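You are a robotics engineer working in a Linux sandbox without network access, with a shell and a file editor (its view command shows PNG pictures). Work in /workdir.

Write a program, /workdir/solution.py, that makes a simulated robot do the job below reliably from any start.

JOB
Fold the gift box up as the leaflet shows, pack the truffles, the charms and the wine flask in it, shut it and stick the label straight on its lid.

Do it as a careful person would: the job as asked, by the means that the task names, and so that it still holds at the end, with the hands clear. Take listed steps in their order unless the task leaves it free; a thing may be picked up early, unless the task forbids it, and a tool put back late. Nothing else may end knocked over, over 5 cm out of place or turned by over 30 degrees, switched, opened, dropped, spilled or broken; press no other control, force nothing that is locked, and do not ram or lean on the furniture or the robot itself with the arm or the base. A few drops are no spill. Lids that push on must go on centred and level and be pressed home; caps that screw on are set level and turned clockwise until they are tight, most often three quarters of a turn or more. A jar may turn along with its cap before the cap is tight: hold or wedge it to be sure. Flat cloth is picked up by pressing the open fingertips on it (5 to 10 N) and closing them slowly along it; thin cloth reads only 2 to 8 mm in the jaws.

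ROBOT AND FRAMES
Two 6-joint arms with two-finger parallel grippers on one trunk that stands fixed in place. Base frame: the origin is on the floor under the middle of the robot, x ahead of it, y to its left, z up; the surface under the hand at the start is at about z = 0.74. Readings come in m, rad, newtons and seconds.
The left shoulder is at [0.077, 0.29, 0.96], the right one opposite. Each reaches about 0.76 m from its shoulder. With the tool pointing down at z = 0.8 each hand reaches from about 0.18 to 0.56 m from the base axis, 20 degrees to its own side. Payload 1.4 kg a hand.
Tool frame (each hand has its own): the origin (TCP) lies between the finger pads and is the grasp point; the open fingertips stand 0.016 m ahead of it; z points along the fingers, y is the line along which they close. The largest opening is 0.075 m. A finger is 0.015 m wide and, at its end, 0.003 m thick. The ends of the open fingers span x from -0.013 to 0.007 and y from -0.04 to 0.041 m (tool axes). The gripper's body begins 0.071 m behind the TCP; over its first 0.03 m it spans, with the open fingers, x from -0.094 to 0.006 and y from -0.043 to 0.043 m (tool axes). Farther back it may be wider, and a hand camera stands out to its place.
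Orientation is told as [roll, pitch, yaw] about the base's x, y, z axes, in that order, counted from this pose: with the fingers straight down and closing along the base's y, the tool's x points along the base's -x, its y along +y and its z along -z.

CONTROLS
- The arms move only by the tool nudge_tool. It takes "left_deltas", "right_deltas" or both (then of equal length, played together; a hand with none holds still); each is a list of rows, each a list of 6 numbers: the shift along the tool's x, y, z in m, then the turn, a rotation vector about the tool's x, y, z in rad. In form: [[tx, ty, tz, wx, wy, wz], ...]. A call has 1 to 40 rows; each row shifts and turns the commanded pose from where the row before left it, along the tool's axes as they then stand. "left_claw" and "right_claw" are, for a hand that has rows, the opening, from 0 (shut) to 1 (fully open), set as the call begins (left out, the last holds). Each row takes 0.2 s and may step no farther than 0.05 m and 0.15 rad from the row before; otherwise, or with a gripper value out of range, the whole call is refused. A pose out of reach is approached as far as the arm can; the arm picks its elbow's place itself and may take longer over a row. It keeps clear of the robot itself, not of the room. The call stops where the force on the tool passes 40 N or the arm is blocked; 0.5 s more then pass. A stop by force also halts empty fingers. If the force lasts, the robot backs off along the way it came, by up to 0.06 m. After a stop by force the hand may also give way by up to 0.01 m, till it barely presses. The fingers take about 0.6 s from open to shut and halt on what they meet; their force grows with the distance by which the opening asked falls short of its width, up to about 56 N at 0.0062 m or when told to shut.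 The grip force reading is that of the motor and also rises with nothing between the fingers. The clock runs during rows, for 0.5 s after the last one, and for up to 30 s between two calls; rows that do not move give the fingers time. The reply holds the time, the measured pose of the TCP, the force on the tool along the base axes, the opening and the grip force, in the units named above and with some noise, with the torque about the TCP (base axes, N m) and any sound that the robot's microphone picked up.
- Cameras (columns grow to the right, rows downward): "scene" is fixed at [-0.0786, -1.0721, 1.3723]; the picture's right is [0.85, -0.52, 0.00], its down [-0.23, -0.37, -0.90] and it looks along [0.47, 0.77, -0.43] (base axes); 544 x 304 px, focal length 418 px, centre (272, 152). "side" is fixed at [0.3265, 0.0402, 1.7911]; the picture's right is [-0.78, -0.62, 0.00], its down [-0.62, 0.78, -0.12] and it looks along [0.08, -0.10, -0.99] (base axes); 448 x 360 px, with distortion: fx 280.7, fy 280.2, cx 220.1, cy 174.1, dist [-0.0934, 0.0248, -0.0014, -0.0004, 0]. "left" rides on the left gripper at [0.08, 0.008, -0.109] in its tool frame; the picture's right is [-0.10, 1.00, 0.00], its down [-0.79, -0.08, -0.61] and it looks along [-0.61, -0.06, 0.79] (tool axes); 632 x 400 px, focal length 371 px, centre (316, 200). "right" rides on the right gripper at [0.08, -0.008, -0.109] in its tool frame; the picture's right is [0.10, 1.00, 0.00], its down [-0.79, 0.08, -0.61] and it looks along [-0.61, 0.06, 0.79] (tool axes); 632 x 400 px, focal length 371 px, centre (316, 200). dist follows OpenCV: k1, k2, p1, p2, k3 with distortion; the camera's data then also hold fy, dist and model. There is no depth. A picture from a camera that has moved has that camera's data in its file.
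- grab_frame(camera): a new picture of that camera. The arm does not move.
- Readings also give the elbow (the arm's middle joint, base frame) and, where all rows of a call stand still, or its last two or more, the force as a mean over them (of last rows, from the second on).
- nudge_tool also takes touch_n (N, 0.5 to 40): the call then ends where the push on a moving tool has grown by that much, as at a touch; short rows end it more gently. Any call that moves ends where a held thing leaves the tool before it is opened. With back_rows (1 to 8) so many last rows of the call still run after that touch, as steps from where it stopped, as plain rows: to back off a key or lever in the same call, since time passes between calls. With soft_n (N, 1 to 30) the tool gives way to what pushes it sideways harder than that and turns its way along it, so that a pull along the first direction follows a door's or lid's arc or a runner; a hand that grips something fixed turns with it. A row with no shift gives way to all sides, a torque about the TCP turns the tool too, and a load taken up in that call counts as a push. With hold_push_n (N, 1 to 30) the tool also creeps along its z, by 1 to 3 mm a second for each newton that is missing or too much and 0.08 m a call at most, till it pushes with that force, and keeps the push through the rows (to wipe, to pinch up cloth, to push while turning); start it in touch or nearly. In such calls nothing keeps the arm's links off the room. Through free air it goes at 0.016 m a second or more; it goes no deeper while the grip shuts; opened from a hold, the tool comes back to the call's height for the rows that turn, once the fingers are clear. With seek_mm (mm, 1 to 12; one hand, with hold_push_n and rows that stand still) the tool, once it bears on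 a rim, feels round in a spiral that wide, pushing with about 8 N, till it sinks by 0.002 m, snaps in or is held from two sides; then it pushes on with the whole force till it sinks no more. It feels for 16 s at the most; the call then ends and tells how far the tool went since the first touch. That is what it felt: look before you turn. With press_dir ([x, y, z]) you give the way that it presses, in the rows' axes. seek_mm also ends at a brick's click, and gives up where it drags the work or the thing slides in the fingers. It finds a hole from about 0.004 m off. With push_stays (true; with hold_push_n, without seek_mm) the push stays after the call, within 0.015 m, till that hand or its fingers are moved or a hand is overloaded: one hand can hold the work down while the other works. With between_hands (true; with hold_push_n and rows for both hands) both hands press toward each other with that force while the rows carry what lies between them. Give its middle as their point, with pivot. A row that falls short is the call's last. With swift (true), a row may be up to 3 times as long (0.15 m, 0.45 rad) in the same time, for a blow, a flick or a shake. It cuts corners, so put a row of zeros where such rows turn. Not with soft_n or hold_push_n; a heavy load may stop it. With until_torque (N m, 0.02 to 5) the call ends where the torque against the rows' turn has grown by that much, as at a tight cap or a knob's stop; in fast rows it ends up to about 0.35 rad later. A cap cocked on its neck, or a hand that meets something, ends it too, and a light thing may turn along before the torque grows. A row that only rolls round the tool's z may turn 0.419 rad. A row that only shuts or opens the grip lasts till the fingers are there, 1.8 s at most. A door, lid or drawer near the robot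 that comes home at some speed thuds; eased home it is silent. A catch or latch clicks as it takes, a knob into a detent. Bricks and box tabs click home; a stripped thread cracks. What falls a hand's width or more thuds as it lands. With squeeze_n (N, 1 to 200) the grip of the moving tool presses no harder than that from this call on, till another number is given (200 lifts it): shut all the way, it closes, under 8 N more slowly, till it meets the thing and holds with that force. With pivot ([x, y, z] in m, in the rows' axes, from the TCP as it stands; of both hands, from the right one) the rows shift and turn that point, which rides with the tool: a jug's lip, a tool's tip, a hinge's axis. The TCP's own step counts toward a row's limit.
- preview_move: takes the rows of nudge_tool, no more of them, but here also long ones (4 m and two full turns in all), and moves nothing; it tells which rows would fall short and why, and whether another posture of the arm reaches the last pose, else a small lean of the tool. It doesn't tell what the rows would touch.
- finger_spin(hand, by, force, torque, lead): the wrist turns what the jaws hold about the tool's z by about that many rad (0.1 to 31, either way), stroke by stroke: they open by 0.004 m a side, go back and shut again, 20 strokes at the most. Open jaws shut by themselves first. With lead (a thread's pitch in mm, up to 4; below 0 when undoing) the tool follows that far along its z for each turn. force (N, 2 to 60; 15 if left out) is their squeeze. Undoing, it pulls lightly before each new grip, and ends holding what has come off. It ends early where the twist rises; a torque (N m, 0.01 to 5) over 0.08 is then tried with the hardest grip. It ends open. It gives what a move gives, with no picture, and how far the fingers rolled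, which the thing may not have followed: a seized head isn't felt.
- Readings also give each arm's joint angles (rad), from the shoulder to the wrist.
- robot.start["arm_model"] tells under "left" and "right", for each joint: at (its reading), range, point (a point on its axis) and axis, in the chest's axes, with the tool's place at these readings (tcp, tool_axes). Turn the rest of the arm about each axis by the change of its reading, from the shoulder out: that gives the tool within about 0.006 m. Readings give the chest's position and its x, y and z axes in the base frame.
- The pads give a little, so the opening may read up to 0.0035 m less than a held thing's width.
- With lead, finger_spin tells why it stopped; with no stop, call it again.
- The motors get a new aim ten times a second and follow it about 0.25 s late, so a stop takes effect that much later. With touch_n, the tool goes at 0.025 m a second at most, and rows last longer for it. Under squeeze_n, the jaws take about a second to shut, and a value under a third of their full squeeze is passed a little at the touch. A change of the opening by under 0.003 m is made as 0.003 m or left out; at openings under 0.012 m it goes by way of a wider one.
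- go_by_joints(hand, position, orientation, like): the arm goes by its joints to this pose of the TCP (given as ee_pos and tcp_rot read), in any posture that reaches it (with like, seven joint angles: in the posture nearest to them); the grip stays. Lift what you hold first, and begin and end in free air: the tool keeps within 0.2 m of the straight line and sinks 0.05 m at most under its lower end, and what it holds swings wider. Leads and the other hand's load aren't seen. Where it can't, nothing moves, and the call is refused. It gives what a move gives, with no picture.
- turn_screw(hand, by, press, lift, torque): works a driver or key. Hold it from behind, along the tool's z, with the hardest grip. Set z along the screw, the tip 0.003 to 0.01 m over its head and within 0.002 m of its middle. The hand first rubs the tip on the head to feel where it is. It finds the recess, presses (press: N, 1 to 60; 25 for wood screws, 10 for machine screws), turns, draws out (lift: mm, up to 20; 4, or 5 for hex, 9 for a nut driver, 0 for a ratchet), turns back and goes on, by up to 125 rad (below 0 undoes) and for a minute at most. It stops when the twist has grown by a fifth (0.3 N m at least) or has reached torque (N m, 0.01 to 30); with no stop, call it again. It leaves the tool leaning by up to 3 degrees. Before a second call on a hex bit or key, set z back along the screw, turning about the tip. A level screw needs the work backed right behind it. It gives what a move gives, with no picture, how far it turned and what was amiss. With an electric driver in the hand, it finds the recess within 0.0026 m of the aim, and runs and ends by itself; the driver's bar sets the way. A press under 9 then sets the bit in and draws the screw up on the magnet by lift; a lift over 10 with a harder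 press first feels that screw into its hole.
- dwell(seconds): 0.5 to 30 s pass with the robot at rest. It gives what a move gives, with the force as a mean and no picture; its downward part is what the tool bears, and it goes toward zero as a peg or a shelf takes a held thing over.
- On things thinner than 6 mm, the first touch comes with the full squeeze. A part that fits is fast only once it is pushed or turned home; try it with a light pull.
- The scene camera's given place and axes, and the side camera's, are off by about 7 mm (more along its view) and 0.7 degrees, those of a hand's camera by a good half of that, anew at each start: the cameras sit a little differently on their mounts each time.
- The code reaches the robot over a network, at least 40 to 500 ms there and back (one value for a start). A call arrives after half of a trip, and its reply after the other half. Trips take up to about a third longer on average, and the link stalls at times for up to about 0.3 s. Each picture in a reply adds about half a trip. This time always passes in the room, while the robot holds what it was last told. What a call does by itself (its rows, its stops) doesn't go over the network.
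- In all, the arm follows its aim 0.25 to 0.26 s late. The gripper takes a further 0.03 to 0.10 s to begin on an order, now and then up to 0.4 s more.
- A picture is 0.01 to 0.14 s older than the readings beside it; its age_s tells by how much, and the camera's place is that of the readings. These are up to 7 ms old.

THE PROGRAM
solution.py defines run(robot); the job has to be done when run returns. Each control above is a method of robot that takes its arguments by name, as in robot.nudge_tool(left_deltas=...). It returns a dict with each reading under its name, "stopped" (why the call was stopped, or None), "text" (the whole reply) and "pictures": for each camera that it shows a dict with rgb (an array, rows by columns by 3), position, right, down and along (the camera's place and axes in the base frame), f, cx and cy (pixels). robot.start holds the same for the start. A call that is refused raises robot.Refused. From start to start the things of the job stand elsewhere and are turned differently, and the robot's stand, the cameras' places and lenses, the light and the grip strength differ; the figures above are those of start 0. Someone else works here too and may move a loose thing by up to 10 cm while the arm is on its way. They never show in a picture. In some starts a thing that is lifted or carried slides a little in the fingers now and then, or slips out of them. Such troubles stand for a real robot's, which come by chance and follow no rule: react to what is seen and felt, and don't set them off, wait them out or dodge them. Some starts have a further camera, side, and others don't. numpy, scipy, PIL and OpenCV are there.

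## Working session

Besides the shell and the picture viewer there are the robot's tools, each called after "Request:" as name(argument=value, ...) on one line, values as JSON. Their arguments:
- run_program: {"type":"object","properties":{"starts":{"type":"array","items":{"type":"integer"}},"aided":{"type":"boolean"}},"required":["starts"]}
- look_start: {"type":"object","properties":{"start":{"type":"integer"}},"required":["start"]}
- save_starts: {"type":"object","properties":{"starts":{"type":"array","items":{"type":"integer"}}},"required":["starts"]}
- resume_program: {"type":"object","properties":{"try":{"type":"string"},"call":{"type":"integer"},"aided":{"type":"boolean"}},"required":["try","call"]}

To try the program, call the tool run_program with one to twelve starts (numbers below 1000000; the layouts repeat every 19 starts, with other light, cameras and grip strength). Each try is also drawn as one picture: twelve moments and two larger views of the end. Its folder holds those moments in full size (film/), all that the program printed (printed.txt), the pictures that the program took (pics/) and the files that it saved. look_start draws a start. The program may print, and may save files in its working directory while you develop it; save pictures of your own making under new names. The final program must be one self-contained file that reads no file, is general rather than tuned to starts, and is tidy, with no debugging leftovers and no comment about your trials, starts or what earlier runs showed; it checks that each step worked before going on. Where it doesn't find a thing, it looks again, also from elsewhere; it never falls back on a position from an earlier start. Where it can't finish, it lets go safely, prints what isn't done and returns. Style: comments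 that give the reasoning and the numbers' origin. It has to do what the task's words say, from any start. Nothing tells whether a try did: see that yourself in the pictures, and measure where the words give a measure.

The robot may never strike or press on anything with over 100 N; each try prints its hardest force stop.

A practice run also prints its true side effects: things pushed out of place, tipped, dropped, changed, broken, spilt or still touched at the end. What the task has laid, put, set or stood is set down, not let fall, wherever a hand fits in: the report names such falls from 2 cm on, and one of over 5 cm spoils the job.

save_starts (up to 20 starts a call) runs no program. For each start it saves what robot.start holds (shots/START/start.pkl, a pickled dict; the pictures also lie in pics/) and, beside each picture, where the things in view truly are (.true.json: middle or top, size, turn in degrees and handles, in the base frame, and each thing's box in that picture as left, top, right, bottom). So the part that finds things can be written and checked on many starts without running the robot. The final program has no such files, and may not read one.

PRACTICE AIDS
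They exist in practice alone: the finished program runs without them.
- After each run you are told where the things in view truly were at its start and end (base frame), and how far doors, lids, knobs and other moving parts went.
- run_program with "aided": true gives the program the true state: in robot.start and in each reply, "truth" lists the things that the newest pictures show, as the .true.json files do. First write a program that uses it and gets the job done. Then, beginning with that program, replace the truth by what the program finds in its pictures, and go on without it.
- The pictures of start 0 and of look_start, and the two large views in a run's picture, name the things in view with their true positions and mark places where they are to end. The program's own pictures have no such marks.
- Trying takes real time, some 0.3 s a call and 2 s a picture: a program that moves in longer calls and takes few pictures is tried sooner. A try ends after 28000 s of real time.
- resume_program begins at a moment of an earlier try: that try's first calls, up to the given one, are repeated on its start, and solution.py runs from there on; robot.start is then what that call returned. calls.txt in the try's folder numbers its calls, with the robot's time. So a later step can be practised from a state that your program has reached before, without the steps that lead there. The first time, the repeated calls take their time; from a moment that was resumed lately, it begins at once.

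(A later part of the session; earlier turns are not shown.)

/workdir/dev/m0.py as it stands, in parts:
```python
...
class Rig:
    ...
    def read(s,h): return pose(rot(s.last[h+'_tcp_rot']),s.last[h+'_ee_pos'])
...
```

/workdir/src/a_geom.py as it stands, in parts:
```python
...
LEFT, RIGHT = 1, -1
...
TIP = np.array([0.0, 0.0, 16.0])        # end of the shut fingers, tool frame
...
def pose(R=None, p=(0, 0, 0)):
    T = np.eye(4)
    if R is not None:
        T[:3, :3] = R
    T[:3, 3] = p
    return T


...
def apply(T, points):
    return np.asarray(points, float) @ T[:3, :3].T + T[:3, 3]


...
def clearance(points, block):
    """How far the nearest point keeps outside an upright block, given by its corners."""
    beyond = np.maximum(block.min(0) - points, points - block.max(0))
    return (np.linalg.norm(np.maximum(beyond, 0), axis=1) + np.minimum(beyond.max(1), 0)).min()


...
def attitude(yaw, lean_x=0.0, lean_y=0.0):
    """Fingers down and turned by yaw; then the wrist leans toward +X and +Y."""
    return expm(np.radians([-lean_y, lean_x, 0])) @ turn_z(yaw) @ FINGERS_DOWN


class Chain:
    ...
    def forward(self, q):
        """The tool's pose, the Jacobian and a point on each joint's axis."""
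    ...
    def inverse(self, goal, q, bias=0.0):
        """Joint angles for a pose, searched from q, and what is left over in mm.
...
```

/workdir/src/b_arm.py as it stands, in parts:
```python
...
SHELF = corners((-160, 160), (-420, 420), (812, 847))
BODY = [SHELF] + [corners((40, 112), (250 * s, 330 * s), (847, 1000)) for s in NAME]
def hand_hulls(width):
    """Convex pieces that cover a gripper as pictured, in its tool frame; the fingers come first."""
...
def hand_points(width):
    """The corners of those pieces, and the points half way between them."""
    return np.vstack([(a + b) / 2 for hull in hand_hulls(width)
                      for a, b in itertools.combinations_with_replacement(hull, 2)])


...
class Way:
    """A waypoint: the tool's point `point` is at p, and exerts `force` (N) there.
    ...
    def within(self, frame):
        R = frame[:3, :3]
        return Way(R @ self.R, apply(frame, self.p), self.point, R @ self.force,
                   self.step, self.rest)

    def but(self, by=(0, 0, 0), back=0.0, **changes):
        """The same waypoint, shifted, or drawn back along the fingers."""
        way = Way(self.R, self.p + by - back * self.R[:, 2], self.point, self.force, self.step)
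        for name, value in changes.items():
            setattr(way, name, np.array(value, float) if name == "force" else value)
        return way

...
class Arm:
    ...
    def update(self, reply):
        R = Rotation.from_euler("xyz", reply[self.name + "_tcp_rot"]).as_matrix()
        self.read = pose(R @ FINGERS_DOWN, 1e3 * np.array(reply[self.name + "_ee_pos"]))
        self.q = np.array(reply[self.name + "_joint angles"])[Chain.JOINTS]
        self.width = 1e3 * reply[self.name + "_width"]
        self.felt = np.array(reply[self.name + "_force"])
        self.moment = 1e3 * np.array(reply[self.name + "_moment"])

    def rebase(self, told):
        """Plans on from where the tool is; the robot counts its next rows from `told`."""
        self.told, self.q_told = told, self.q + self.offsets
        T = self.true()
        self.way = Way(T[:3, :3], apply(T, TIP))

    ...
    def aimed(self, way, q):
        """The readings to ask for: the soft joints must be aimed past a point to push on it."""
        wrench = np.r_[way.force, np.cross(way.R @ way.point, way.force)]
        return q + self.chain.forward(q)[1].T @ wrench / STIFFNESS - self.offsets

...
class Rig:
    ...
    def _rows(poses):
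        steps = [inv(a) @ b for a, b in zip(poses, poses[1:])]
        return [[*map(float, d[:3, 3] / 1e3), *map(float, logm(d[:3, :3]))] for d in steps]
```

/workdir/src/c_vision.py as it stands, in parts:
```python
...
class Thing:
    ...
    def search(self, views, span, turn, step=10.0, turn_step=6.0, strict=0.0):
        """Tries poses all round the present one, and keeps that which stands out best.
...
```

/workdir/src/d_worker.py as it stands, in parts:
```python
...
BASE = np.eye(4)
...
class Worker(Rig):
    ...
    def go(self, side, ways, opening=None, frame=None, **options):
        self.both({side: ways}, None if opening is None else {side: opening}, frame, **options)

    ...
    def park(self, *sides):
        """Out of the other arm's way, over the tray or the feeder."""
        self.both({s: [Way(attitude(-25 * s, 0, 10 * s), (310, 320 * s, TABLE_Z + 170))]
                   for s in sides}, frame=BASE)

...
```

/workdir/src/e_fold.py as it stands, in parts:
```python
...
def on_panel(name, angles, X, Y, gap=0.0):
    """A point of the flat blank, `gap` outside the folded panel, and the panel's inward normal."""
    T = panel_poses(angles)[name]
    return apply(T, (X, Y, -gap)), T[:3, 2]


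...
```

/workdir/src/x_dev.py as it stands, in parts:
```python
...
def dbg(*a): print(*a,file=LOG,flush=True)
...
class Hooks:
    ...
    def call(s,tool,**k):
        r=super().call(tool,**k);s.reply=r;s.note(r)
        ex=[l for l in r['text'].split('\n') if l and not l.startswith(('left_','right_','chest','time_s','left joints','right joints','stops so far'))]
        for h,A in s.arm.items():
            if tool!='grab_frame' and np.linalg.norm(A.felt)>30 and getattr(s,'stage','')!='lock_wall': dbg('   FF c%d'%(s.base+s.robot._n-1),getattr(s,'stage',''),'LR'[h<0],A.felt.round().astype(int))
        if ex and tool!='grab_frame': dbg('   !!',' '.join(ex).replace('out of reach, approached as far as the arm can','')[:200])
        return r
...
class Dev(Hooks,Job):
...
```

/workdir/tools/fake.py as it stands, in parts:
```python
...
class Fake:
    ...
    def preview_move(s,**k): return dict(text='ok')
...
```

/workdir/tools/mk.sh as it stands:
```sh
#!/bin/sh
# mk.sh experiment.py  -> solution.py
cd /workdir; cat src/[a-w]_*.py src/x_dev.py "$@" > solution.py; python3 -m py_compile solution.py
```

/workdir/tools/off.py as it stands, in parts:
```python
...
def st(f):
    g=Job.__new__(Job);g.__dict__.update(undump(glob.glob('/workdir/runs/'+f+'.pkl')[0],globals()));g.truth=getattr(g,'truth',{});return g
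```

```bash
cd /workdir; for r in runs/142_* runs/144_* runs/151_*; do echo -n "${r#runs/} "; grep -h "take_lid\|roll_wall L" $r/dbg.txt | grep -o " F[=~][0-9]*\|lfe[=~][0-9]*\|lbe[=~][0-9]*\|lt=[0-9]*" | tr '\n' ' ' | awk '{print $2,$3,"->",$4,$7}' | tr '\n' ' '; grep -h "fold_front_ear L" $r/dbg.txt | grep -o "box(.*" | tr '\n' ' '; echo; done; sed -n '1,60p' runs/151_start283/dbg.txt | head -12 | cut -c1-150
```

```text
142_start250 lbe=78 lfe=84 -> lt=2 lfe=90 box(332 -58 y1 t0) 
142_start251 lbe=79 lfe=83 -> lt=3 lfe=90 box(327 -183 y-1 t0) 
142_start252 lbe=76 lfe=82 -> F=85 lt=94 box(333 -102 y-2 t0) 
142_start253 lbe=78 lfe=84 -> lt=4 lfe=90 box(327 -63 y-1 t0) 
142_start254 lbe=77 lfe=82 -> lt=5 lfe=90 box(330 -13 y-3 t0) 
142_start257 lbe=77 lfe=84 -> lt=3 lfe=90 box(331 -65 y-2 t0) 
142_start259 lbe=79 lfe=84 -> lt=5 lfe=90 box(343 -100 y0 t0) 
142_start260 lbe=78 lfe=83 -> lt=5 lfe=90 box(340 -79 y-5 t0) 
142_start261 lbe=77 lfe=82 -> lt=4 lfe=90 box(326 -7 y-4 t0) 
142_start263 lbe=77 lfe=84 -> lt=4 lfe=90 box(331 -16 y-3 t0) 
144_start246 lbe=78 lfe=83 -> F=84 lt=89 box(331 -23 y-1 t0) 
144_start247 lbe=79 lfe=83 -> F=85 lt=95 box(334 -79 y-3 t0) 
144_start248 lbe=77 lfe=82 -> lt=2 lfe=90 box(332 -92 y-2 t0) 
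144_start249 lbe=73 lfe=84 -> F=85 lt=92 box(328 -9 y-1 t0) 
144_start255 lbe=77 lfe=83 -> F=85 lt=95 box(333 -76 y-1 t0) 
144_start256 box(340 -121 y-4 t0) box(343 -127 y-5 t0) box(347 -132 y-6 t0) 
144_start258 lbe=78 lfe=83 -> lt=4 lfe=90 box(330 -17 y-2 t0) 
144_start262 lbe=80 lfe=84 -> lt=3 lfe=90 box(329 -103 y-1 t0) 
144_start264 lbe=77 lfe=82 -> F=84 lt=89 box(331 -146 y0 t0) 
144_start265 lbe=78 lfe=84 -> F=85 lt=94 box(336 -19 y-1 t0) 
151_start256 lbe=78 lfe=83 -> F=85 lt=93 box(333 -116 y-2 t0) 
151_start266 lbe=79 lfe=85 -> F=86 lt=98 box(331 -81 y-4 t0) 
151_start269 lbe=76 lfe=86 -> lt=2 lfe=90 box(331 -65 y-1 t0) 
151_start271 lbe=76 lfe=80 -> lt=3 lfe=90 box(332 -105 y-2 t0) 
151_start273 lbe=72 lfe=82 -> F=84 lt=89 box(336 -14 y-3 t0) 
151_start276 lbe=77 lfe=83 -> lt=5 lfe=90 box(333 -66 y0 t0) 
151_start278 lbe=76 lfe=84 -> F=84 lt=89 box(332 -107 y-3 t0) 
151_start280 lbe=80 lfe=85 -> F=85 lt=97 box(326 -9 y-3 t0) 
151_start281 lbe=76 lfe=82 -> F=85 lt=92 box(335 -102 y-1 t0) 
151_start283 lbe=74 lfe=75 -> F=79 lt=70 box(324 -148 y2 t0) box(327 -150 y0 t0) 
    settle off 2.7
61 cal t box e(-1.0 -3.0 y-0.1) [ 1.4  1.9  1.2  1.5 -7.6  0.9] [-0.9  1.5 -2.9 -4.7  5.5 -0.3] w1.5
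80 survey  tray e(-5.5 1.0 y-0.1) eeder e(-2.4 -3.2 y0.3)
SAVED s1 call 33 t=80
    look L v20 q0.99  e(-1.0 -2.8 y-0.1)  sh [ 0.7 -1.3  1.8]
86 c37 make_room L |  box(463 -119 y-9 t0)
    bear [ 0.5 -1.1 24.3] dz -4.5
    settle off 2.9
    look R v22 q0.93  e(-0.3 -3.1 y-0.4)  sh [ 0.7  1.3 -1.0]
125 c33 lift_front  | F~71 box(463 -119 y-9 t0)
138 c59 carry L   | F=83 box(347 -139 y8 t1)
    look R v24 q0.99  e(-0.3 -1.9 y-0.1)  sh [ 0.0  0.6 -0.3]
```

```bash
cd /workdir; tools/py - <<'E'
from off import *
for f in ('151_start283/c119','151_start283/c126'):
  g=st(f);s=1
  for tilt in (-3,-6):
    def at(angle, yaw, lean_x, lean_y, push=0.0, gap=4):
        angles = {"front": min(90+tilt + 3, 90), ("front ear",1): angle}
        p, normal = on_panel(("front ear",1), angles, -98.5, 126 * s, gap)
        return Way(attitude(yaw * s, lean_x, lean_y * s), p, force=push * normal, step=5)
    A=g.arm[1]
    for w in (at(90, -50, -10, 30, 2), at(115, -50, -8, 33, 2),at(144, -50, -8, 38, 2)):
        w=w.within(g.box.frame);q,miss=A.chain.inverse(pose(None,-A.stand-A.shift)@w.pose(),A.chain.at)
        T=A.chain.forward(A.aimed(w,q))[0]
        print(f,tilt,w.p,np.degrees(q),[round(clearance(apply(T,h),SHELF)) for h in hand_hulls(40)[-3:]],[round(min(clearance(apply(T,hand_points(40)),b) for b in BODY))])
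E
sed -n '/^class Chain/,/^def /p' src/a_geom.py | head -70; grep -n "def robot_hulls" -A22 src/c_vision.py
```

```text
151_start283/c119 -3 [300.4 -56.5 783.0] [ 51.0  28.7 116.8   4.3  80.2   5.4] [83, 116, 37] [36]
151_start283/c119 -3 [299.6 -72.2 783.0] [ 51.0  30.5 115.1   2.7  77.0   6.4] [81, 116, 37] [36]
151_start283/c119 -3 [290.5 -88.0 783.0] [ 52.2  30.4 118.4  -5.1  75.1   8.8] [68, 104, 23] [23]
151_start283/c119 -6 [298.1 -56.6 784.8] [ 51.3  28.2 117.1   4.4  80.4   5.6] [81, 115, 36] [34]
151_start283/c119 -6 [297.3 -72.3 784.8] [ 51.3  30.0 115.5   2.9  77.2   6.6] [79, 115, 36] [34]
151_start283/c119 -6 [288.3 -88.0 784.3] [ 52.5  30.0 118.7  -5.1  75.2   9.0] [67, 102, 21] [21]
151_start283/c126 -3 [300.1 -56.7 783.0] [ 50.9  28.8 116.8   4.2  80.2   5.3] [83, 116, 37] [37]
151_start283/c126 -3 [299.3 -72.5 783.0] [ 50.9  30.6 115.0   2.7  77.0   6.3] [82, 116, 37] [37]
151_start283/c126 -3 [290.2 -88.2 783.0] [ 52.1  30.6 118.3  -5.2  75.0   8.7] [69, 104, 24] [24]
151_start283/c126 -6 [297.8 -56.8 784.8] [ 51.2  28.3 117.0   4.4  80.3   5.5] [81, 115, 36] [35]
151_start283/c126 -6 [297.0 -72.5 784.8] [ 51.2  30.1 115.4   2.8  77.1   6.5] [80, 115, 36] [35]
151_start283/c126 -6 [288.0 -88.3 784.3] [ 52.4  30.2 118.6  -5.1  75.2   8.9] [67, 103, 22] [22]
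class Chain:
    """One arm's kinematics, from the model that the robot gives at the start."""
    JOINTS = [0, 1, 3, 4, 5, 6]         # the third of the seven readings is a dummy

    def __init__(self, model, chest):
        self.at = np.array(model["at"])[self.JOINTS]
        self.range = np.array(model["range"])[self.JOINTS]
        self.points = apply(chest, 1e3 * np.array(model["point"])[self.JOINTS])
        axes = np.array(model["axis"])[self.JOINTS] @ chest[:3, :3].T
        self.axes = axes / np.linalg.norm(axes, axis=1)[:, None]
        R = Rotation.from_matrix(np.array(model["tool_axes"]).T).as_matrix()
        self.tool = chest @ pose(R, 1e3 * np.array(model["tcp"]))

    def forward(self, q):
        """The tool's pose, the Jacobian and a point on each joint's axis."""
        T, axes, points = np.eye(4), [], []
        for axis, point, angle in zip(self.axes, self.points, q - self.at):
            axes.append(T[:3, :3] @ axis)
            points.append(apply(T, point))
            R = expm(axis * angle)
            T = T @ pose(R, point - R @ point)
        T, axes, points = T @ self.tool, np.array(axes), np.array(points)
        return T, np.vstack([np.cross(axes, T[:3, 3] - points).T, axes.T]), points

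    def inverse(self, goal, q, bias=0.0):
        """Joint angles for a pose, searched from q, and what is left over in mm.

        They stay in range with `bias` added, too. Where the ranges don't allow both, the
        place goes before the attitude.
        """
        scale, (low, high) = np.array([1, 1, 1, 70, 70, 70.0]), self.range.T    # 70 mm: a finger
        low, high = np.maximum(low, low - bias), np.minimum(high, high - bias)
        guess, least, damping = np.clip(q, low, high), np.inf, 10.0
        for _ in range(40):
            T, slopes, _ = self.forward(guess)
            error = scale * np.r_[goal[:3, 3] - T[:3, 3], logm(goal[:3, :3] @ T[:3, :3].T)]
            if error @ error < least:
                q, J, e, least = guess, slopes * scale[:, None], error, error @ error
                damping = max(damping / 5, 10)
            else:
                damping *= 20
            # A joint that is driven against its stop is left out of the step.
            free = np.ones(6, bool)
            for _ in range(2):
                step = np.linalg.solve((J * free).T @ (J * free) + damping * np.eye(6),
                                       (J * free).T @ e)
                free &= ~np.where(step > 0, q >= high, q <= low)
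            if np.abs(step).max() < 5e-5:
                break
            guess = np.clip(q + step * min(1, 0.4 / np.abs(step).max()), low, high)
        return q, np.linalg.norm(e * (1, 1, 1, 4, 4, 4))


# ---------------------------------------------------------------- the box blank

def _both(half):
64:def robot_hulls(arm):
65-    """Convex pieces that cover an arm and its hand, in the base frame."""
66-    hand = [apply(arm.true(), hull) for hull in hand_hulls(arm.width)]
67-    joints = arm.chain.forward(arm.q + arm.offsets)[2] + arm.stand
68-    joints = [joints[0] * (1, 1, 0) + (0, 0, 870), *joints[1:5], hand[-2].mean(0)]
69-    cube = corners(*[(-42, 42)] * 3)
70-    return hand + [np.vstack([a + cube, b + cube]) for a, b in zip(joints, joints[1:])]
71-
72-
73-def camera_pose(picture):
74-    R = np.array([picture["right"], picture["down"], picture["along"]]).T
75-    return pose(Rotation.from_matrix(R).as_matrix(), 1e3 * np.array(picture["position"]))
76-
77-
78-class View:
79-    """A picture and its camera's pose T, which may be off by `doubt` (mm, degrees).
80-
81-    `pivot` is the point about which the two doubts are independent.
82-    """
83-
84-    def __init__(self, picture, T, pivot, doubt):
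85-        rgb = np.asarray(picture["rgb"])
86-        self.f = np.array([picture["f"], picture.get("fy", picture["f"])], float)
```

```bash
cd /workdir; grep -l preview_move dev/*.py; cat > dev/n2.py <<'E'

def run(robot):
    g=robot.g=Dev(robot);g.keep=False
    g.park(RIGHT)
    A=g.arm[1];s=1
    def short(way):
        mid=Way(way.R,(340,way.p[1],900))
        P=[A.told,mid.pose(),way.but((60,0,0)).pose()]+[way.but((x,0,0)).pose() for x in range(56,-41,-4)]
        r=robot.preview_move(left_deltas=g._rows(P));t=r['text']
        m=re.findall(r'row (\d+)[^\n]*body',t)
        if not m: dbg(t[:300]);return None
        k=int(m[0]);return P[k],t
    for att in ((-50,-8,38),(-50,-8,33),(-50,-3,38),(-40,-8,38),(-70,-10,25)):
        for y in (-140,-88,-40,20,80):
            r=short(Way(attitude(*att),(290,y,783)))
            if r:
                T=r[0];q,_=A.chain.inverse(T,A.chain.at);J=A.chain.forward(q)[2]
                dbg(att,y,'x %.0f'%apply(T,TIP)[0],[round(clearance(apply(T,h),SHELF)) for h in hand_hulls(40)[-3:]],round(min(clearance(apply(T,hand_points(40)),b) for b in BODY)),'cam',apply(T,(80,8,-109)),'j',J[2],J[3],J[4])
    dbg(r[1][:400])
E
tools/mk.sh dev/n2.py
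```

```text
dev/e6.py
dev/f6.py
dev/h1.py
dev/j2.py
```

Request:
run_program(starts=[283], aided=true)

```text
start 283: the program crashed; ended at 9 s after 26 calls; force stops 0; side effects: none; picture: runs/153_start283/film.png
truly, at the start (base frame, m): gift box middle [0.463, -0.119, 0.741], turned -99.0 degrees; truffles middle [0.468, 0.218, 0.753], turned -67.0 degrees; gift box inside top [0.467, -0.12, 0.743], turned -99.0 degrees; charms middle [0.39, 0.184, 0.753], turned -67.0 degrees; wine flask middle [0.547, 0.251, 0.755], turned 23.0 degrees; label middle [0.402, -0.514, 0.815], turned -127.0 degrees; gift box left front ear middle [0.391, 0.009, 0.741], turned to -0.0 degrees (shut 90.0, open 0.0); gift box right front ear middle [0.355, -0.219, 0.741], turned to -0.0 degrees (shut 90.0, open 0.0); gift box front wall middle [0.372, -0.105, 0.741], turned to 0.0 degrees (shut 90.0, open 0.0); gift tray middle [0.468, 0.218, 0.746], turned -67.0 degrees; gift box left inner wall middle [0.495, 0.085, 0.741], turned to 0.0 degrees (shut 90.0, open 0.0); gift box left wall top middle [0.489, 0.047, 0.741], turned to 0.0 degrees (shut 90.0, open 0.0); gift box left outer wall middle [0.483, 0.008, 0.741], turned to -0.0 degrees (shut 90.0, open 0.0); gift box right outer wall middle [0.443, -0.247, 0.741], turned to -0.0 degrees (shut 90.0, open 0.0); gift box right wall top middle [0.437, -0.285, 0.741], turned to 0.0 degrees (shut 90.0, open 0.0); gift box right inner wall middle [0.431, -0.323, 0.741], turned to 0.0 degrees (shut 90.0, open 0.0)
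truly, at the end (base frame, m): gift box middle [0.463, -0.119, 0.741], turned -99.0 degrees; truffles middle [0.468, 0.218, 0.753], turned -67.0 degrees; gift box inside top [0.467, -0.12, 0.743], turned -99.0 degrees; charms middle [0.39, 0.184, 0.753], turned -67.0 degrees; wine flask middle [0.547, 0.251, 0.755], turned 23.0 degrees; label middle [0.402, -0.514, 0.815], turned -127.0 degrees; gift box right front ear middle [0.355, -0.219, 0.741], turned to -0.0 degrees (shut 90.0, open 0.0); gift box right inner wall middle [0.431, -0.323, 0.741], turned to 0.0 degrees (shut 90.0, open 0.0); gift box right wall top middle [0.437, -0.285, 0.741], turned to 0.0 degrees (shut 90.0, open 0.0); gift box right outer wall middle [0.443, -0.247, 0.741], turned to -0.0 degrees (shut 90.0, open 0.0); gift box left front ear middle [0.391, 0.009, 0.741], turned to -0.0 degrees (shut 90.0, open 0.0); gift box front wall middle [0.372, -0.105, 0.741], turned to 0.0 degrees (shut 90.0, open 0.0); label feeder middle [0.436, -0.539, 0.777], turned -127.0 degrees; gift box right back ear middle [0.534, -0.247, 0.741], turned to 0.0 degrees (shut 90.0, open 0.0); gift tray middle [0.468, 0.218, 0.746], turned -67.0 degrees; gift box left inner wall middle [0.495, 0.085, 0.741], turned to 0.0 degrees (shut 90.0, open 0.0)
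truly, parts that move: gift box left front ear turns from 90 (shut) to 0 (open) degrees: -0 at the start, -0 to -0 on the way, -0 at the end; gift box right front ear turns from 90 (shut) to 0 (open) degrees: -0 at the start, -0 to -0 on the way, -0 at the end; gift box front wall turns from 90 (shut) to 0 (open) degrees: 0 at the start, 0 to 0 on the way, 0 at the end; gift box left inner wall turns from 90 (shut) to 0 (open) degrees: 0 at the start, 0 to 0 on the way, 0 at the end; gift box left wall top turns from 90 (shut) to 0 (open) degrees: 0 at the start, 0 to 0 on the way, 0 at the end; gift box left outer wall turns from 90 (shut) to 0 (open) degrees: -0 at the start, -0 to -0 on the way, -0 at the end; gift box right outer wall turns from 90 (shut) to 0 (open) degrees: -0 at the start, -0 to -0 on the way, -0 at the end; gift box right wall top turns from 90 (shut) to 0 (open) degrees: 0 at the start, 0 to 0 on the way, 0 at the end
Traceback (most recent call last):
  File "solution.py", line 2444, in run
    dbg(r[1][:400])
        ~^^^
TypeError: 'NoneType' object is not subscriptable
```

```bash
cd /workdir; cut -c1-260 runs/153_start283/dbg.txt | head -40
```

```text
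every row is in reach
every row is in reach
every row is in reach
every row is in reach
every row is in reach
every row is in reach
every row is in reach
every row is in reach
every row is in reach
every row is in reach
every row is in reach
every row is in reach
every row is in reach
every row is in reach
every row is in reach
(-40, -8, 38) -140 x 250 [42, 77, -11] -11 cam [180.8 -20.4 837.8] j [ 144.6  151.4 1176.5] [ 236.3   -9.9 1005.5] [274.0 -76.2 970.7]
(-40, -8, 38) -88 x 250 [42, 77, -11] -11 cam [180.8  31.6 837.8] j [ 139.9  180.5 1193.2] [ 233.9   39.8 1006.0] [276.1 -23.2 970.3]
(-40, -8, 38) -40 x 250 [42, 77, -11] -11 cam [180.8  79.6 837.8] j [ 134.1  207.1 1204.8] [ 231.6   84.8 1006.8] [278.5  26.0 969.8]
(-40, -8, 38) 20 x 250 [42, 77, -11] -11 cam [180.8 139.6 837.8] j [ 123.9  239.1 1215.0] [ 228.9  139.2 1008.4] [282.4  88.4 968.5]
(-40, -8, 38) 80 x 250 [42, 77, -11] -11 cam [180.8 199.6 837.8] j [ 110.3  267.2 1220.9] [ 227.9  190.9 1011.1] [287.3 152.4 966.2]
every row is in reach
every row is in reach
every row is in reach
every row is in reach
every row is in reach
```

```bash
cd /workdir; tools/py - <<'E'
from off import *
g=st('151_start283/c119');s=1
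def at(angle, yaw, lean_x, lean_y, push=0.0, gap=4):
    angles = {"front": 90, ("front ear",1): angle}
    p, normal = on_panel(("front ear",1), angles, -98.5, 126 * s, gap)
    return Way(attitude(yaw * s, lean_x, lean_y * s), p, force=push * normal, step=5)
A=g.arm[1];b=at(-20, -70, -10, 25, gap=15)
for w in (b.but((0,50,90)),b.but((0,25,45)),b.but((0,12,22)),b):
    w=w.within(g.box.frame);q,miss=A.chain.inverse(pose(None,-A.stand-A.shift)@w.pose(),A.chain.at)
    T=A.chain.forward(A.aimed(w,q))[0]
    print(w.p,[round(clearance(apply(T,h),SHELF)) for h in hand_hulls(40)[-3:]],[round(min(clearance(apply(T,hand_points(40)),b) for b in BODY))])
E
cat > dev/n2.py <<'E'

def run(robot):
    g=robot.g=Dev(robot);g.keep=False
    g.park(RIGHT)
    A=g.arm[1];s=1
    R=attitude(-70,-10,25)
    def W(x): return Way(R,(x,-20,790))
    def raw(P):
        r=g.call('nudge_tool',left_deltas=g._rows([A.told]+P));A.told=P[-1];return r
    g.go(1,[W(300).but(rest=8)],0,BASE)
    P=[A.told]+[W(x).pose() for x in range(296,180,-3)]
    t=robot.preview_move(left_deltas=g._rows(P))['text'];dbg(t[:200])
    k=int(re.search(r'row (\d+)',t)[1]);lim=apply(P[k],TIP)[0];dbg('lim',lim)
    for mode in ('last','rest','through'):
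      for d in (3,6,9,12,16,25):
        A.rebase(A.read);g.go(1,[W(lim+20).but(rest=8)],0,BASE);home=A.told;a=A.read[:3,3].copy()
        P=[pose(None,(-(20+d)*t,0,0))@home for t in (.25,.5,.75,1)]
        if mode=='rest': P+=[P[-1]]*4
        if mode=='through': P+=[P[1],P[1]]
        r=raw(P);b=A.read[:3,3].copy();tx=[l for l in r['text'].split('\n') if 'reach' in l]
        raw([home]*9);dbg(mode,d,'went',b-a,'back',A.read[:3,3]-a)
E
tools/mk.sh dev/n2.py
```

```text
[234.9  15.0 873.0] [92, 140, 71] [56]
[235.7 -10.0 828.0] [48, 97, 26] [26]
[236.0 -23.0 805.0] [26, 76, 3] [3]
[236.4 -35.0 783.0] [9, 56, 0] [0]
```

Request:
run_program(starts=[283])

```text
start 283: the program ran to its end; ended at 121 s after 57 calls; force stops 0; side effects: none; picture: runs/154_start283/film.png
truly, at the start (base frame, m): gift box middle [0.463, -0.119, 0.741], turned -99.0 degrees; truffles middle [0.468, 0.218, 0.753], turned -67.0 degrees; gift box inside top [0.467, -0.12, 0.743], turned -99.0 degrees; charms middle [0.39, 0.184, 0.753], turned -67.0 degrees; wine flask middle [0.547, 0.251, 0.755], turned 23.0 degrees; label middle [0.402, -0.514, 0.815], turned -127.0 degrees; gift box left front ear middle [0.391, 0.009, 0.741], turned to -0.0 degrees (shut 90.0, open 0.0); gift box right front ear middle [0.355, -0.219, 0.741], turned to -0.0 degrees (shut 90.0, open 0.0); gift box front wall middle [0.372, -0.105, 0.741], turned to 0.0 degrees (shut 90.0, open 0.0); gift tray middle [0.468, 0.218, 0.746], turned -67.0 degrees; gift box left inner wall middle [0.495, 0.085, 0.741], turned to 0.0 degrees (shut 90.0, open 0.0); gift box left wall top middle [0.489, 0.047, 0.741], turned to 0.0 degrees (shut 90.0, open 0.0); gift box left outer wall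 middle [0.483, 0.008, 0.741], turned to -0.0 degrees (shut 90.0, open 0.0); gift box right outer wall middle [0.443, -0.247, 0.741], turned to -0.0 degrees (shut 90.0, open 0.0); gift box right wall top middle [0.437, -0.285, 0.741], turned to 0.0 degrees (shut 90.0, open 0.0); gift box right inner wall middle [0.431, -0.323, 0.741], turned to 0.0 degrees (shut 90.0, open 0.0)
truly, at the end (base frame, m): gift box middle [0.463, -0.119, 0.741], turned -99.0 degrees; truffles middle [0.468, 0.218, 0.753], turned -67.0 degrees; gift box inside top [0.467, -0.12, 0.743], turned -99.0 degrees; charms middle [0.39, 0.184, 0.753], turned -67.0 degrees; wine flask middle [0.547, 0.251, 0.755], turned 23.0 degrees; label middle [0.402, -0.514, 0.815], turned -127.0 degrees; gift box left front ear middle [0.391, 0.009, 0.741], turned to -0.0 degrees (shut 90.0, open 0.0); gift box front wall middle [0.372, -0.105, 0.741], turned to 0.0 degrees (shut 90.0, open 0.0); gift box right front ear middle [0.355, -0.219, 0.741], turned to -0.0 degrees (shut 90.0, open 0.0); gift box right inner wall middle [0.431, -0.323, 0.741], turned to 0.0 degrees (shut 90.0, open 0.0); gift box right wall top middle [0.437, -0.285, 0.741], turned to 0.0 degrees (shut 90.0, open 0.0); gift box right outer wall middle [0.443, -0.247, 0.741], turned to -0.0 degrees (shut 90.0, open 0.0); gift box left outer wall middle [0.483, 0.008, 0.741], turned to -0.0 degrees (shut 90.0, open 0.0); gift box left wall top middle [0.489, 0.047, 0.741], turned to 0.0 degrees (shut 90.0, open 0.0); gift box left inner wall middle [0.495, 0.085, 0.741], turned to 0.0 degrees (shut 90.0, open 0.0); label feeder middle [0.436, -0.539, 0.777], turned -127.0 degrees
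truly, parts that move: gift box left front ear turns from 90 (shut) to 0 (open) degrees: -0 at the start, -0 to -0 on the way, -0 at the end; gift box right front ear turns from 90 (shut) to 0 (open) degrees: -0 at the start, -0 to -0 on the way, -0 at the end; gift box front wall turns from 90 (shut) to 0 (open) degrees: 0 at the start, 0 to 0 on the way, 0 at the end; gift box left inner wall turns from 90 (shut) to 0 (open) degrees: 0 at the start, 0 to 0 on the way, 0 at the end; gift box left wall top turns from 90 (shut) to 0 (open) degrees: 0 at the start, 0 to 0 on the way, 0 at the end; gift box left outer wall turns from 90 (shut) to 0 (open) degrees: -0 at the start, -0 to -0 on the way, -0 at the end; gift box right outer wall turns from 90 (shut) to 0 (open) degrees: -0 at the start, -0 to -0 on the way, -0 at the end; gift box right wall top turns from 90 (shut) to 0 (open) degrees: 0 at the start, 0 to 0 on the way, 0 at the end
```

```bash
cd /workdir; cut -c1-200 runs/154_start283/dbg.txt | head -50
```

```text
left hand would fall short: row 33, 35, 38, 39 (row 33: the arm would meet the robot's body; short by 0.003 m and 0.0 rad; no clear posture reaches the last pose from here; it does with the tool turne
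lim 200.0
   !! left hand : row 2 (row 2: the arm would meet the robot's body; short by 0.004 m and 0.0 rad)
last 3 went [-6.8  1.3 -0.9] back [15.7  1.1 -1.0]
   !! left hand : row 2 (row 2: the arm would meet the robot's body; short by 0.004 m and 0.0 rad)
last 6 went [-7.9  0.3  0.1] back [18.8 -0.9  1.0]
   !! left hand : row 2 (row 2: the arm would meet the robot's body; short by 0.007 m and 0.0 rad)
last 9 went [-8.7 -0.6 -0.1] back [20.5 -2.2  2.1]
   !! left hand : row 2 (row 2: the arm would meet the robot's body; short by 0.008 m and 0.0 rad)
last 12 went [-7.0  1.3 -0.3] back [25.9  1.4  1.2]
   !! left hand : row 2 (row 2: the arm would meet the robot's body; short by 0.009 m and 0.0 rad)
last 16 went [-8.3  0.0 -0.8] back [30.6  1.0  0.0]
   !! left hand : row 1 (row 1: the arm would meet the robot's body; short by 0.008 m and 0.0 rad)
last 25 went [-4.5 -1.6  0.3] back [44.5 -0.8  0.1]
   !! left hand : row 2 (row 2: the arm would meet the robot's body; short by 0.006 m and 0.0 rad)
rest 3 went [-6.0 -0.6 -1.0] back [16.7 -0.4 -0.3]
   !! left hand : row 2 (row 2: the arm would meet the robot's body; short by 0.003 m and 0.0 rad)
rest 6 went [-10.4  -0.7   0.5] back [15.7 -1.3 -1.4]
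   !! left hand : row 2 (row 2: the arm would meet the robot's body; short by 0.006 m and 0.0 rad)
rest 9 went [-9.4  1.6 -1.0] back [20.5  0.9  0.0]
   !! left hand : row 2 (row 2: the arm would meet the robot's body; short by 0.008 m and 0.0 rad)
rest 12 went [-7.4  0.3 -0.3] back [25.0  0.3  3.8]
   !! left hand : row 2 (row 2: the arm would meet the robot's body; short by 0.009 m and 0.0 rad)
rest 16 went [-8.2 -0.1 -1.3] back [27.0  0.4 -0.9]
   !! left hand : row 1 (row 1: the arm would meet the robot's body; short by 0.004 m and 0.0 rad)
rest 25 went [-6.2 -0.3 -0.6] back [40.9 -1.6  1.3]
   !! left hand : row 2 (row 2: the arm would meet the robot's body; short by 0.004 m and 0.0 rad)
through 3 went [-6.9 -0.5  0.3] back [ 5.3 -1.0  2.0]
   !! left hand : row 2 (row 2: the arm would meet the robot's body; short by 0.006 m and 0.0 rad)
through 6 went [-8.5 -0.9  0.3] back [ 5.3 -1.2  0.6]
   !! left hand : row 2 (row 2: the arm would meet the robot's body; short by 0.006 m and 0.0 rad)
through 9 went [-9.5 -0.7  0.2] back [ 4.0 -0.3  1.7]
   !! left hand : row 2 (row 2: the arm would meet the robot's body; short by 0.007 m and 0.0 rad)
through 12 went [-8.0 -0.5 -0.9] back [10.1  0.6 -0.3]
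   !! left hand : row 2 (row 2: the arm would meet the robot's body; short by 0.009 m and 0.0 rad)
through 16 went [-9.8  0.5  0.7] back [ 9.9 -0.1  0.0]
   !! left hand : row 1 (row 1: the arm would meet the robot's body; short by 0.005 m and 0.0 rad)
through 25 went [-7.6 -1.2  0.1] back [17.1 -1.0  1.3]
```

```bash
cd /workdir; sed -n '119,128p' runs/151_start283/calls.txt | tr '\n' ';'; cat > dev/n2.py <<'E'

def run(robot):
    g=robot.g=Dev(robot,'151_start283/c119');g.keep=False
    W={s:a.way for s,a in g.arm.items()}
    for a in g.arm.values(): a.update(robot.start);a.rebase(a.read)
    g.go(-1,[W[-1].but((0,0,100),force=(0,0,0)),W[-1].but(force=(0,0,0))],0,BASE)
    g.go(1,[W[1].but(rest=5)],75,BASE)
    s=1;A=g.arm[1]
    def at(angle, yaw, lean_x, lean_y, push=0.0, gap=4):
        angles = {"front": 90, ("front ear",1): angle}
        p, normal = on_panel(("front ear",1), angles, -98.5, 126 * s, gap)
        return Way(attitude(yaw * s, lean_x, lean_y * s), p, force=push * normal, step=5)
    before = at(-20, -70, -10, 25, gap=15)
    for dx in (0,5,10,15,20):
      for step in (15,6):
        try: g.go(s, [before.but((dx, 50 * s, 90), step=40), before.but((dx,0,0),step=step,rest=5)], 0)
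        except Trouble as t: dbg('T',t)
        dbg(dx,step,apply(A.read,TIP),apply(A.told,TIP),np.degrees(A.q))
        A.rebase(A.read)
E
tools/mk.sh dev/n2.py
```

```text
119 278.1 s grab_frame;120 279.6 s nudge_tool;121 282.6 s nudge_tool;122 285.1 s nudge_tool;123 286.2 s nudge_tool;124 289.4 s nudge_tool;125 289.7 s grab_frame;126 290.2 s grab_frame;127 291.6 s nudge_tool;128 294.5 s nudge_tool;
```

Request:
run_program(starts=[283], aided=true)

```text
start 283: the program ran to its end; ended at 59 s after 13 calls; force stops 0; side effects: none; picture: runs/155_start283/film.png
truly, at the start (base frame, m): gift box middle [0.463, -0.119, 0.741], turned -99.0 degrees; truffles middle [0.468, 0.218, 0.753], turned -67.0 degrees; gift box inside top [0.467, -0.12, 0.743], turned -99.0 degrees; charms middle [0.39, 0.184, 0.753], turned -67.0 degrees; wine flask middle [0.547, 0.251, 0.755], turned 23.0 degrees; label middle [0.402, -0.514, 0.815], turned -127.0 degrees; gift box left front ear middle [0.391, 0.009, 0.741], turned to -0.0 degrees (shut 90.0, open 0.0); gift box right front ear middle [0.355, -0.219, 0.741], turned to -0.0 degrees (shut 90.0, open 0.0); gift box front wall middle [0.372, -0.105, 0.741], turned to 0.0 degrees (shut 90.0, open 0.0); gift tray middle [0.468, 0.218, 0.746], turned -67.0 degrees; gift box left inner wall middle [0.495, 0.085, 0.741], turned to 0.0 degrees (shut 90.0, open 0.0); gift box left wall top middle [0.489, 0.047, 0.741], turned to 0.0 degrees (shut 90.0, open 0.0); gift box left outer wall middle [0.483, 0.008, 0.741], turned to -0.0 degrees (shut 90.0, open 0.0); gift box right outer wall middle [0.443, -0.247, 0.741], turned to -0.0 degrees (shut 90.0, open 0.0); gift box right wall top middle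 [0.437, -0.285, 0.741], turned to 0.0 degrees (shut 90.0, open 0.0); gift box right inner wall middle [0.431, -0.323, 0.741], turned to 0.0 degrees (shut 90.0, open 0.0)
truly, at the end (base frame, m): gift box middle [0.463, -0.119, 0.741], turned -99.0 degrees; truffles middle [0.468, 0.218, 0.753], turned -67.0 degrees; gift box inside top [0.467, -0.12, 0.743], turned -99.0 degrees; charms middle [0.39, 0.184, 0.753], turned -67.0 degrees; wine flask middle [0.547, 0.251, 0.755], turned 23.0 degrees; label middle [0.402, -0.514, 0.815], turned -127.0 degrees; gift box right front ear middle [0.355, -0.219, 0.741], turned to -0.0 degrees (shut 90.0, open 0.0); gift box left front ear middle [0.391, 0.009, 0.741], turned to -0.0 degrees (shut 90.0, open 0.0); gift box front wall middle [0.372, -0.105, 0.741], turned to 0.0 degrees (shut 90.0, open 0.0); gift box right outer wall middle [0.443, -0.247, 0.741], turned to -0.0 degrees (shut 90.0, open 0.0); gift box right wall top middle [0.437, -0.285, 0.741], turned to 0.0 degrees (shut 90.0, open 0.0); gift box right inner wall middle [0.431, -0.323, 0.741], turned to 0.0 degrees (shut 90.0, open 0.0); gift box left outer wall middle [0.483, 0.008, 0.741], turned to -0.0 degrees (shut 90.0, open 0.0); gift box left wall top middle [0.489, 0.047, 0.741], turned to 0.0 degrees (shut 90.0, open 0.0); gift box right back ear middle [0.534, -0.247, 0.741], turned to 0.0 degrees (shut 90.0, open 0.0); gift box left inner wall middle [0.495, 0.085, 0.741], turned to 0.0 degrees (shut 90.0, open 0.0)
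truly, parts that move: gift box left front ear turns from 90 (shut) to 0 (open) degrees: -0 at the start, -0 to -0 on the way, -0 at the end; gift box right front ear turns from 90 (shut) to 0 (open) degrees: -0 at the start, -0 to -0 on the way, -0 at the end; gift box front wall turns from 90 (shut) to 0 (open) degrees: 0 at the start, 0 to 0 on the way, 0 at the end; gift box left inner wall turns from 90 (shut) to 0 (open) degrees: 0 at the start, 0 to 0 on the way, 0 at the end; gift box left wall top turns from 90 (shut) to 0 (open) degrees: 0 at the start, 0 to 0 on the way, 0 at the end; gift box left outer wall turns from 90 (shut) to 0 (open) degrees: -0 at the start, -0 to -0 on the way, -0 at the end; gift box right outer wall turns from 90 (shut) to 0 (open) degrees: -0 at the start, -0 to -0 on the way, -0 at the end; gift box right wall top turns from 90 (shut) to 0 (open) degrees: 0 at the start, 0 to 0 on the way, 0 at the end
```

```bash
cd /workdir; cut -c1-200 runs/155_start283/dbg.txt | head -50
```

```text
   !! left hand : row 10 (row 10: the arm would meet the robot's body; short by 0.005 m and 0.0 rad)
0 15 [233.8 -38.8 788.7] [233.5 -39.8 788.2] [ 61.7  20.4 126.8   3.9  85.9  -7.3]
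0 6 [233.4 -39.5 789.6] [233.5 -39.8 788.2] [ 61.7  20.6 125.9   5.1  85.6  -7.4]
5 15 [238.7 -42.0 787.5] [238.6 -39.7 788.3] [ 61.4  21.5 125.4   4.4  86.0  -7.8]
5 6 [238.3 -37.9 790.9] [238.6 -39.7 788.3] [ 61.1  20.4 126.0   4.9  85.8  -8.1]
10 15 [242.5 -39.6 786.9] [243.7 -39.6 788.3] [ 60.3  21.5 125.5   4.2  84.9  -8.6]
10 6 [244.0 -38.0 788.7] [243.7 -39.6 788.3] [ 60.2  21.1 125.6   4.6  85.3  -8.9]
15 15 [249.8 -41.7 790.1] [248.8 -39.4 788.3] [ 59.7  21.9 123.9   5.5  85.0  -9.4]
15 6 [248.7 -36.9 787.7] [248.8 -39.4 788.3] [ 59.1  21.8 124.8   5.2  84.3  -9.7]
20 15 [254.4 -39.3 786.9] [253.9 -39.3 788.4] [ 58.8  22.5 124.1   4.9  84.6 -10.2]
20 6 [253.5 -39.9 790.7] [253.9 -39.3 788.4] [ 59.0  21.9 123.9   5.6  84.7 -10.1]
```

```bash
cd /workdir; cat tools/chk.py | cut -c1-220 | head -60; grep -h "cal " runs/151_start273/dbg.txt; grep -c "other arm" runs/1[34]*/dbg.txt runs/151*/dbg.txt | grep -v ":0"
```

```text
import sys,pickle;sys.path.insert(0,'/workdir/src')
from a_geom import *
from scipy.spatial import ConvexHull,cKDTree
np.set_printoptions(precision=1,floatmode='fixed',suppress=True,linewidth=170)
_m=pickle.load(open('/workdir/v/state7.pkl','rb'))['model'];CH={s:Chain(_m[NAME[s]],pose(None,(0,0,960))) for s in(1,-1)}
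def hullpts(V,step=4):
    V=np.array(V,float);H=ConvexHull(V);o=[]
    for t in V[H.simplices]:
        n=int(max(np.linalg.norm(t-np.roll(t,1,0),axis=1))/step)+1
        o+=[t[0]+(t[1]-t[0])*i/n+(t[2]-t[0])*j/n for i in range(n+1) for j in range(n+1-i)]
    o=np.array(o);return o[np.unique((o/step*1.5).round(),axis=0,return_index=True)[1]]
def boxp(x,y,z): return [(a,b,c) for a in x for b in y for c in z]
SEC=[(16,-6,3),(0,-19,6),(-10,-28,11),(-21,-37,17),(-41,-63,25),(-54,-92,25)]
FING=np.vstack([hullpts([(x,y,z) for z,xs,t in SEC[i:i+2] for x in(xs,5.5) for y in(0,t if x>0 or z>-5 else t*.6)],2.5) for i in range(5)])
BODY=np.vstack([hullpts(boxp((-92,6),(-50,50),(-55,-80)),5),hullpts(boxp((-94,6),(-43,43),(-71,-101)),5),
  hullpts([(-44+30*cosd(a),30*sind(a),z) for a in range(0,360,30) for z in(-80,-200)],6),hullpts(boxp((64,96),(-24,24),(-93,-127)),5),hullpts(boxp((0,70),(-15,15),(-105,-125)),6)])
def handpts(w): return np.vstack([FING+[0,w/2,0],(FING+[0,w/2,0])*[1,-1,1],BODY])
def armpts(s,T,B):
    q,e=CH[s].inverse(B@T,CH[s].at);P=apply(inv(B),CH[s].forward(q)[2]);return q,e,np.vstack([np.linspace(P[2],P[3],14),np.linspace(P[3],apply(T,(-44,0,-170)),5)])
def bulge(s,T,B,q):
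    _,J,P=CH[s].forward(q);u=J[3:,4];c=apply(B@T,(-44,0,-186));u=u*np.sign(u@(P[4]-c)) if np.linalg.norm(P[4]-c)>25 else u;a=J[3:,3];b=np.cross(u,a)
    return apply(inv(B),[c+u*l+31*(a*cosd(t)+b*sind(t)) for l in range(0,80,13) for t in range(0,360,20)])
_t=np.linspace(0,1,8)[:,None];_G=np.arange(56)//8;_X=[60,0,-18,10,33,63,7,56,-104,-42,-42,-52,92,-126,45,42,35,34,20,69,9]
def ctl(s,T):
    """spheres of the controller's self-collision model, T in base frame"""
    x=_X;q,e=CH[s].inverse(T,CH[s].at);_,J,P=CH[s].forward(q);A=J[3:].T;c=apply(T,(-44,0,-170));u=P[4]-apply(T,(-44,0,-166));u/=np.linalg.norm(u);f=P[3]-P[2];f/=np.linalg.norm(f);n=np.cross(f,A[3]);n*=np.sign(n[2])
    S=[(P[2]+n*x[0],P[3]+n*x[1]-f*x[2]),(P[3]-A[3]*x[3],P[3]+A[3]*x[3]),(P[3]+u*x[4],c+u*x[5]),(c-u*x[6],c+u*x[7]),(c,apply(T,(-44,0,x[8]))),(apply(T,(x[9],0,x[11])),apply(T,(x[10],0,x[11]))),(apply(T,(x[12],0,x[13])),)*
    return np.vstack([a+(b-a)*_t for a,b in S]),np.repeat(x[14:21],8),e,np.degrees(np.minimum(q-CH[s].range[:,0],CH[s].range[:,1]-q))
def ctld(a,b): return (np.linalg.norm(a[0][:,None]-b[0],axis=2)-a[1][:,None]-b[1]+np.where((_G[:,None]>=5)&(_G>=5),1e3,0)).min()
def shelf(W): return np.hypot(np.maximum(W[:,0]-120,0),np.maximum(W[:,2]-870,0)).min()-48
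def pdist(name,T,P):
    L=apply(inv(T),P);O=np.array(PANELS[name][3],float);A=O[None];D=np.roll(O,-1,0)[None]-A;R=L[:,None,:2]-A
    t=np.clip((R*D).sum(2)/(D*D).sum(2),0,1);d=np.linalg.norm(R-t[...,None]*D,axis=2).min(1)
    c=D[...,0]*R[...,1]-D[...,1]*R[...,0];ins=(c>=0).all(1)|(c<=0).all(1)
    return np.hypot(np.where(ins,0,d),L[:,2]-1)
_pp=panel_poses
def panel_poses(a): return {k:a.get('root',np.eye(4))@v for k,v in _pp(a).items()}
def flipT(th):
    R=expm([0,np.radians(th),0]);p=np.array([56.5,0,1]);return pose(R,p-R@p)
def nm(n): return n if isinstance(n,str) else n[0].replace(' ear','E')+'LR'[n[1]<0]
def tool(R,p,pt=TIP): return pose(R,p)@pose(None,-np.array(pt,float))
def check(ang,hands,B=None,lim=12,skip=18):
    """hands={s:(T,width)}; prints near things. points within `skip` of the tip plane are reported separately"""
    B=planar(340,0,0) if B is None else B;PP=panel_poses(ang);o=[];C={}
    for s,(T,w) in hands.items():
        H=handpts(w);P=apply(T,H);far=H[:,2]<16-skip;q,e,A=armpts(s,T,B);r=[];U=bulge(s,T,B,q);H=np.vstack([H,apply(inv(T),U)]);P=np.vstack([P,U]);far=H[:,2]<16-skip;C[s]=(P,A)
        mg=np.degrees(np.minimum(q-CH[s].range[:,0],CH[s].range[:,1]-q))
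        if e>1 or mg.min()<6: r.append('REACH e%.0f j%d:%.0f'%(e,mg.argmin()+1,mg.min()))
        if P[far,2].min()<lim-4: r.append('table:%.0f'%P[far,2].min())
        sh=shelf(apply(B,P))
        if sh<10: r.append('shelf:%.0f'%sh)
        for n in PANELS:
            d=pdist(n,PP[n],P);da=pdist(n,PP[n],A).min()-38;k=np.where(far,d,99).argmin()
            if d[k]<lim: r.append('%s:%.0f@%d,%d,%d'%(nm(n),d[k],*H[k]))
            elif d.min()<lim/2: r.append('(%s:%.0f)'%(nm(n),d.min()))
            if da<lim: r.append('%s:arm%.0f'%(nm(n),da))
        o.append('LR'[s<0]+' '+' '.join(r))
    if len(C)==2:
        d=cKDTree(C[1][0]).query(C[-1][0])[0].min();d=min(d,cKDTree(C[1][1]).query(C[-1][1])[0].min()-76,*[cKDTree(C[s][0]).query(C[-s][1])[0].min()-38 for s in C]);o.append('hands:%.0f ctl:%.0f'%(d,ctld(*[ctl(s,B@hands[
    return ' | '.join(o)
59 cal t box e(1.7 -0.8 y-0.2) [ 1.2 -2.0  0.2  6.5  0.5 -1.1] [0.4 0.8 0.6 1.9 1.9 0.7] w1.9
runs/151_start273/dbg.txt:2
```

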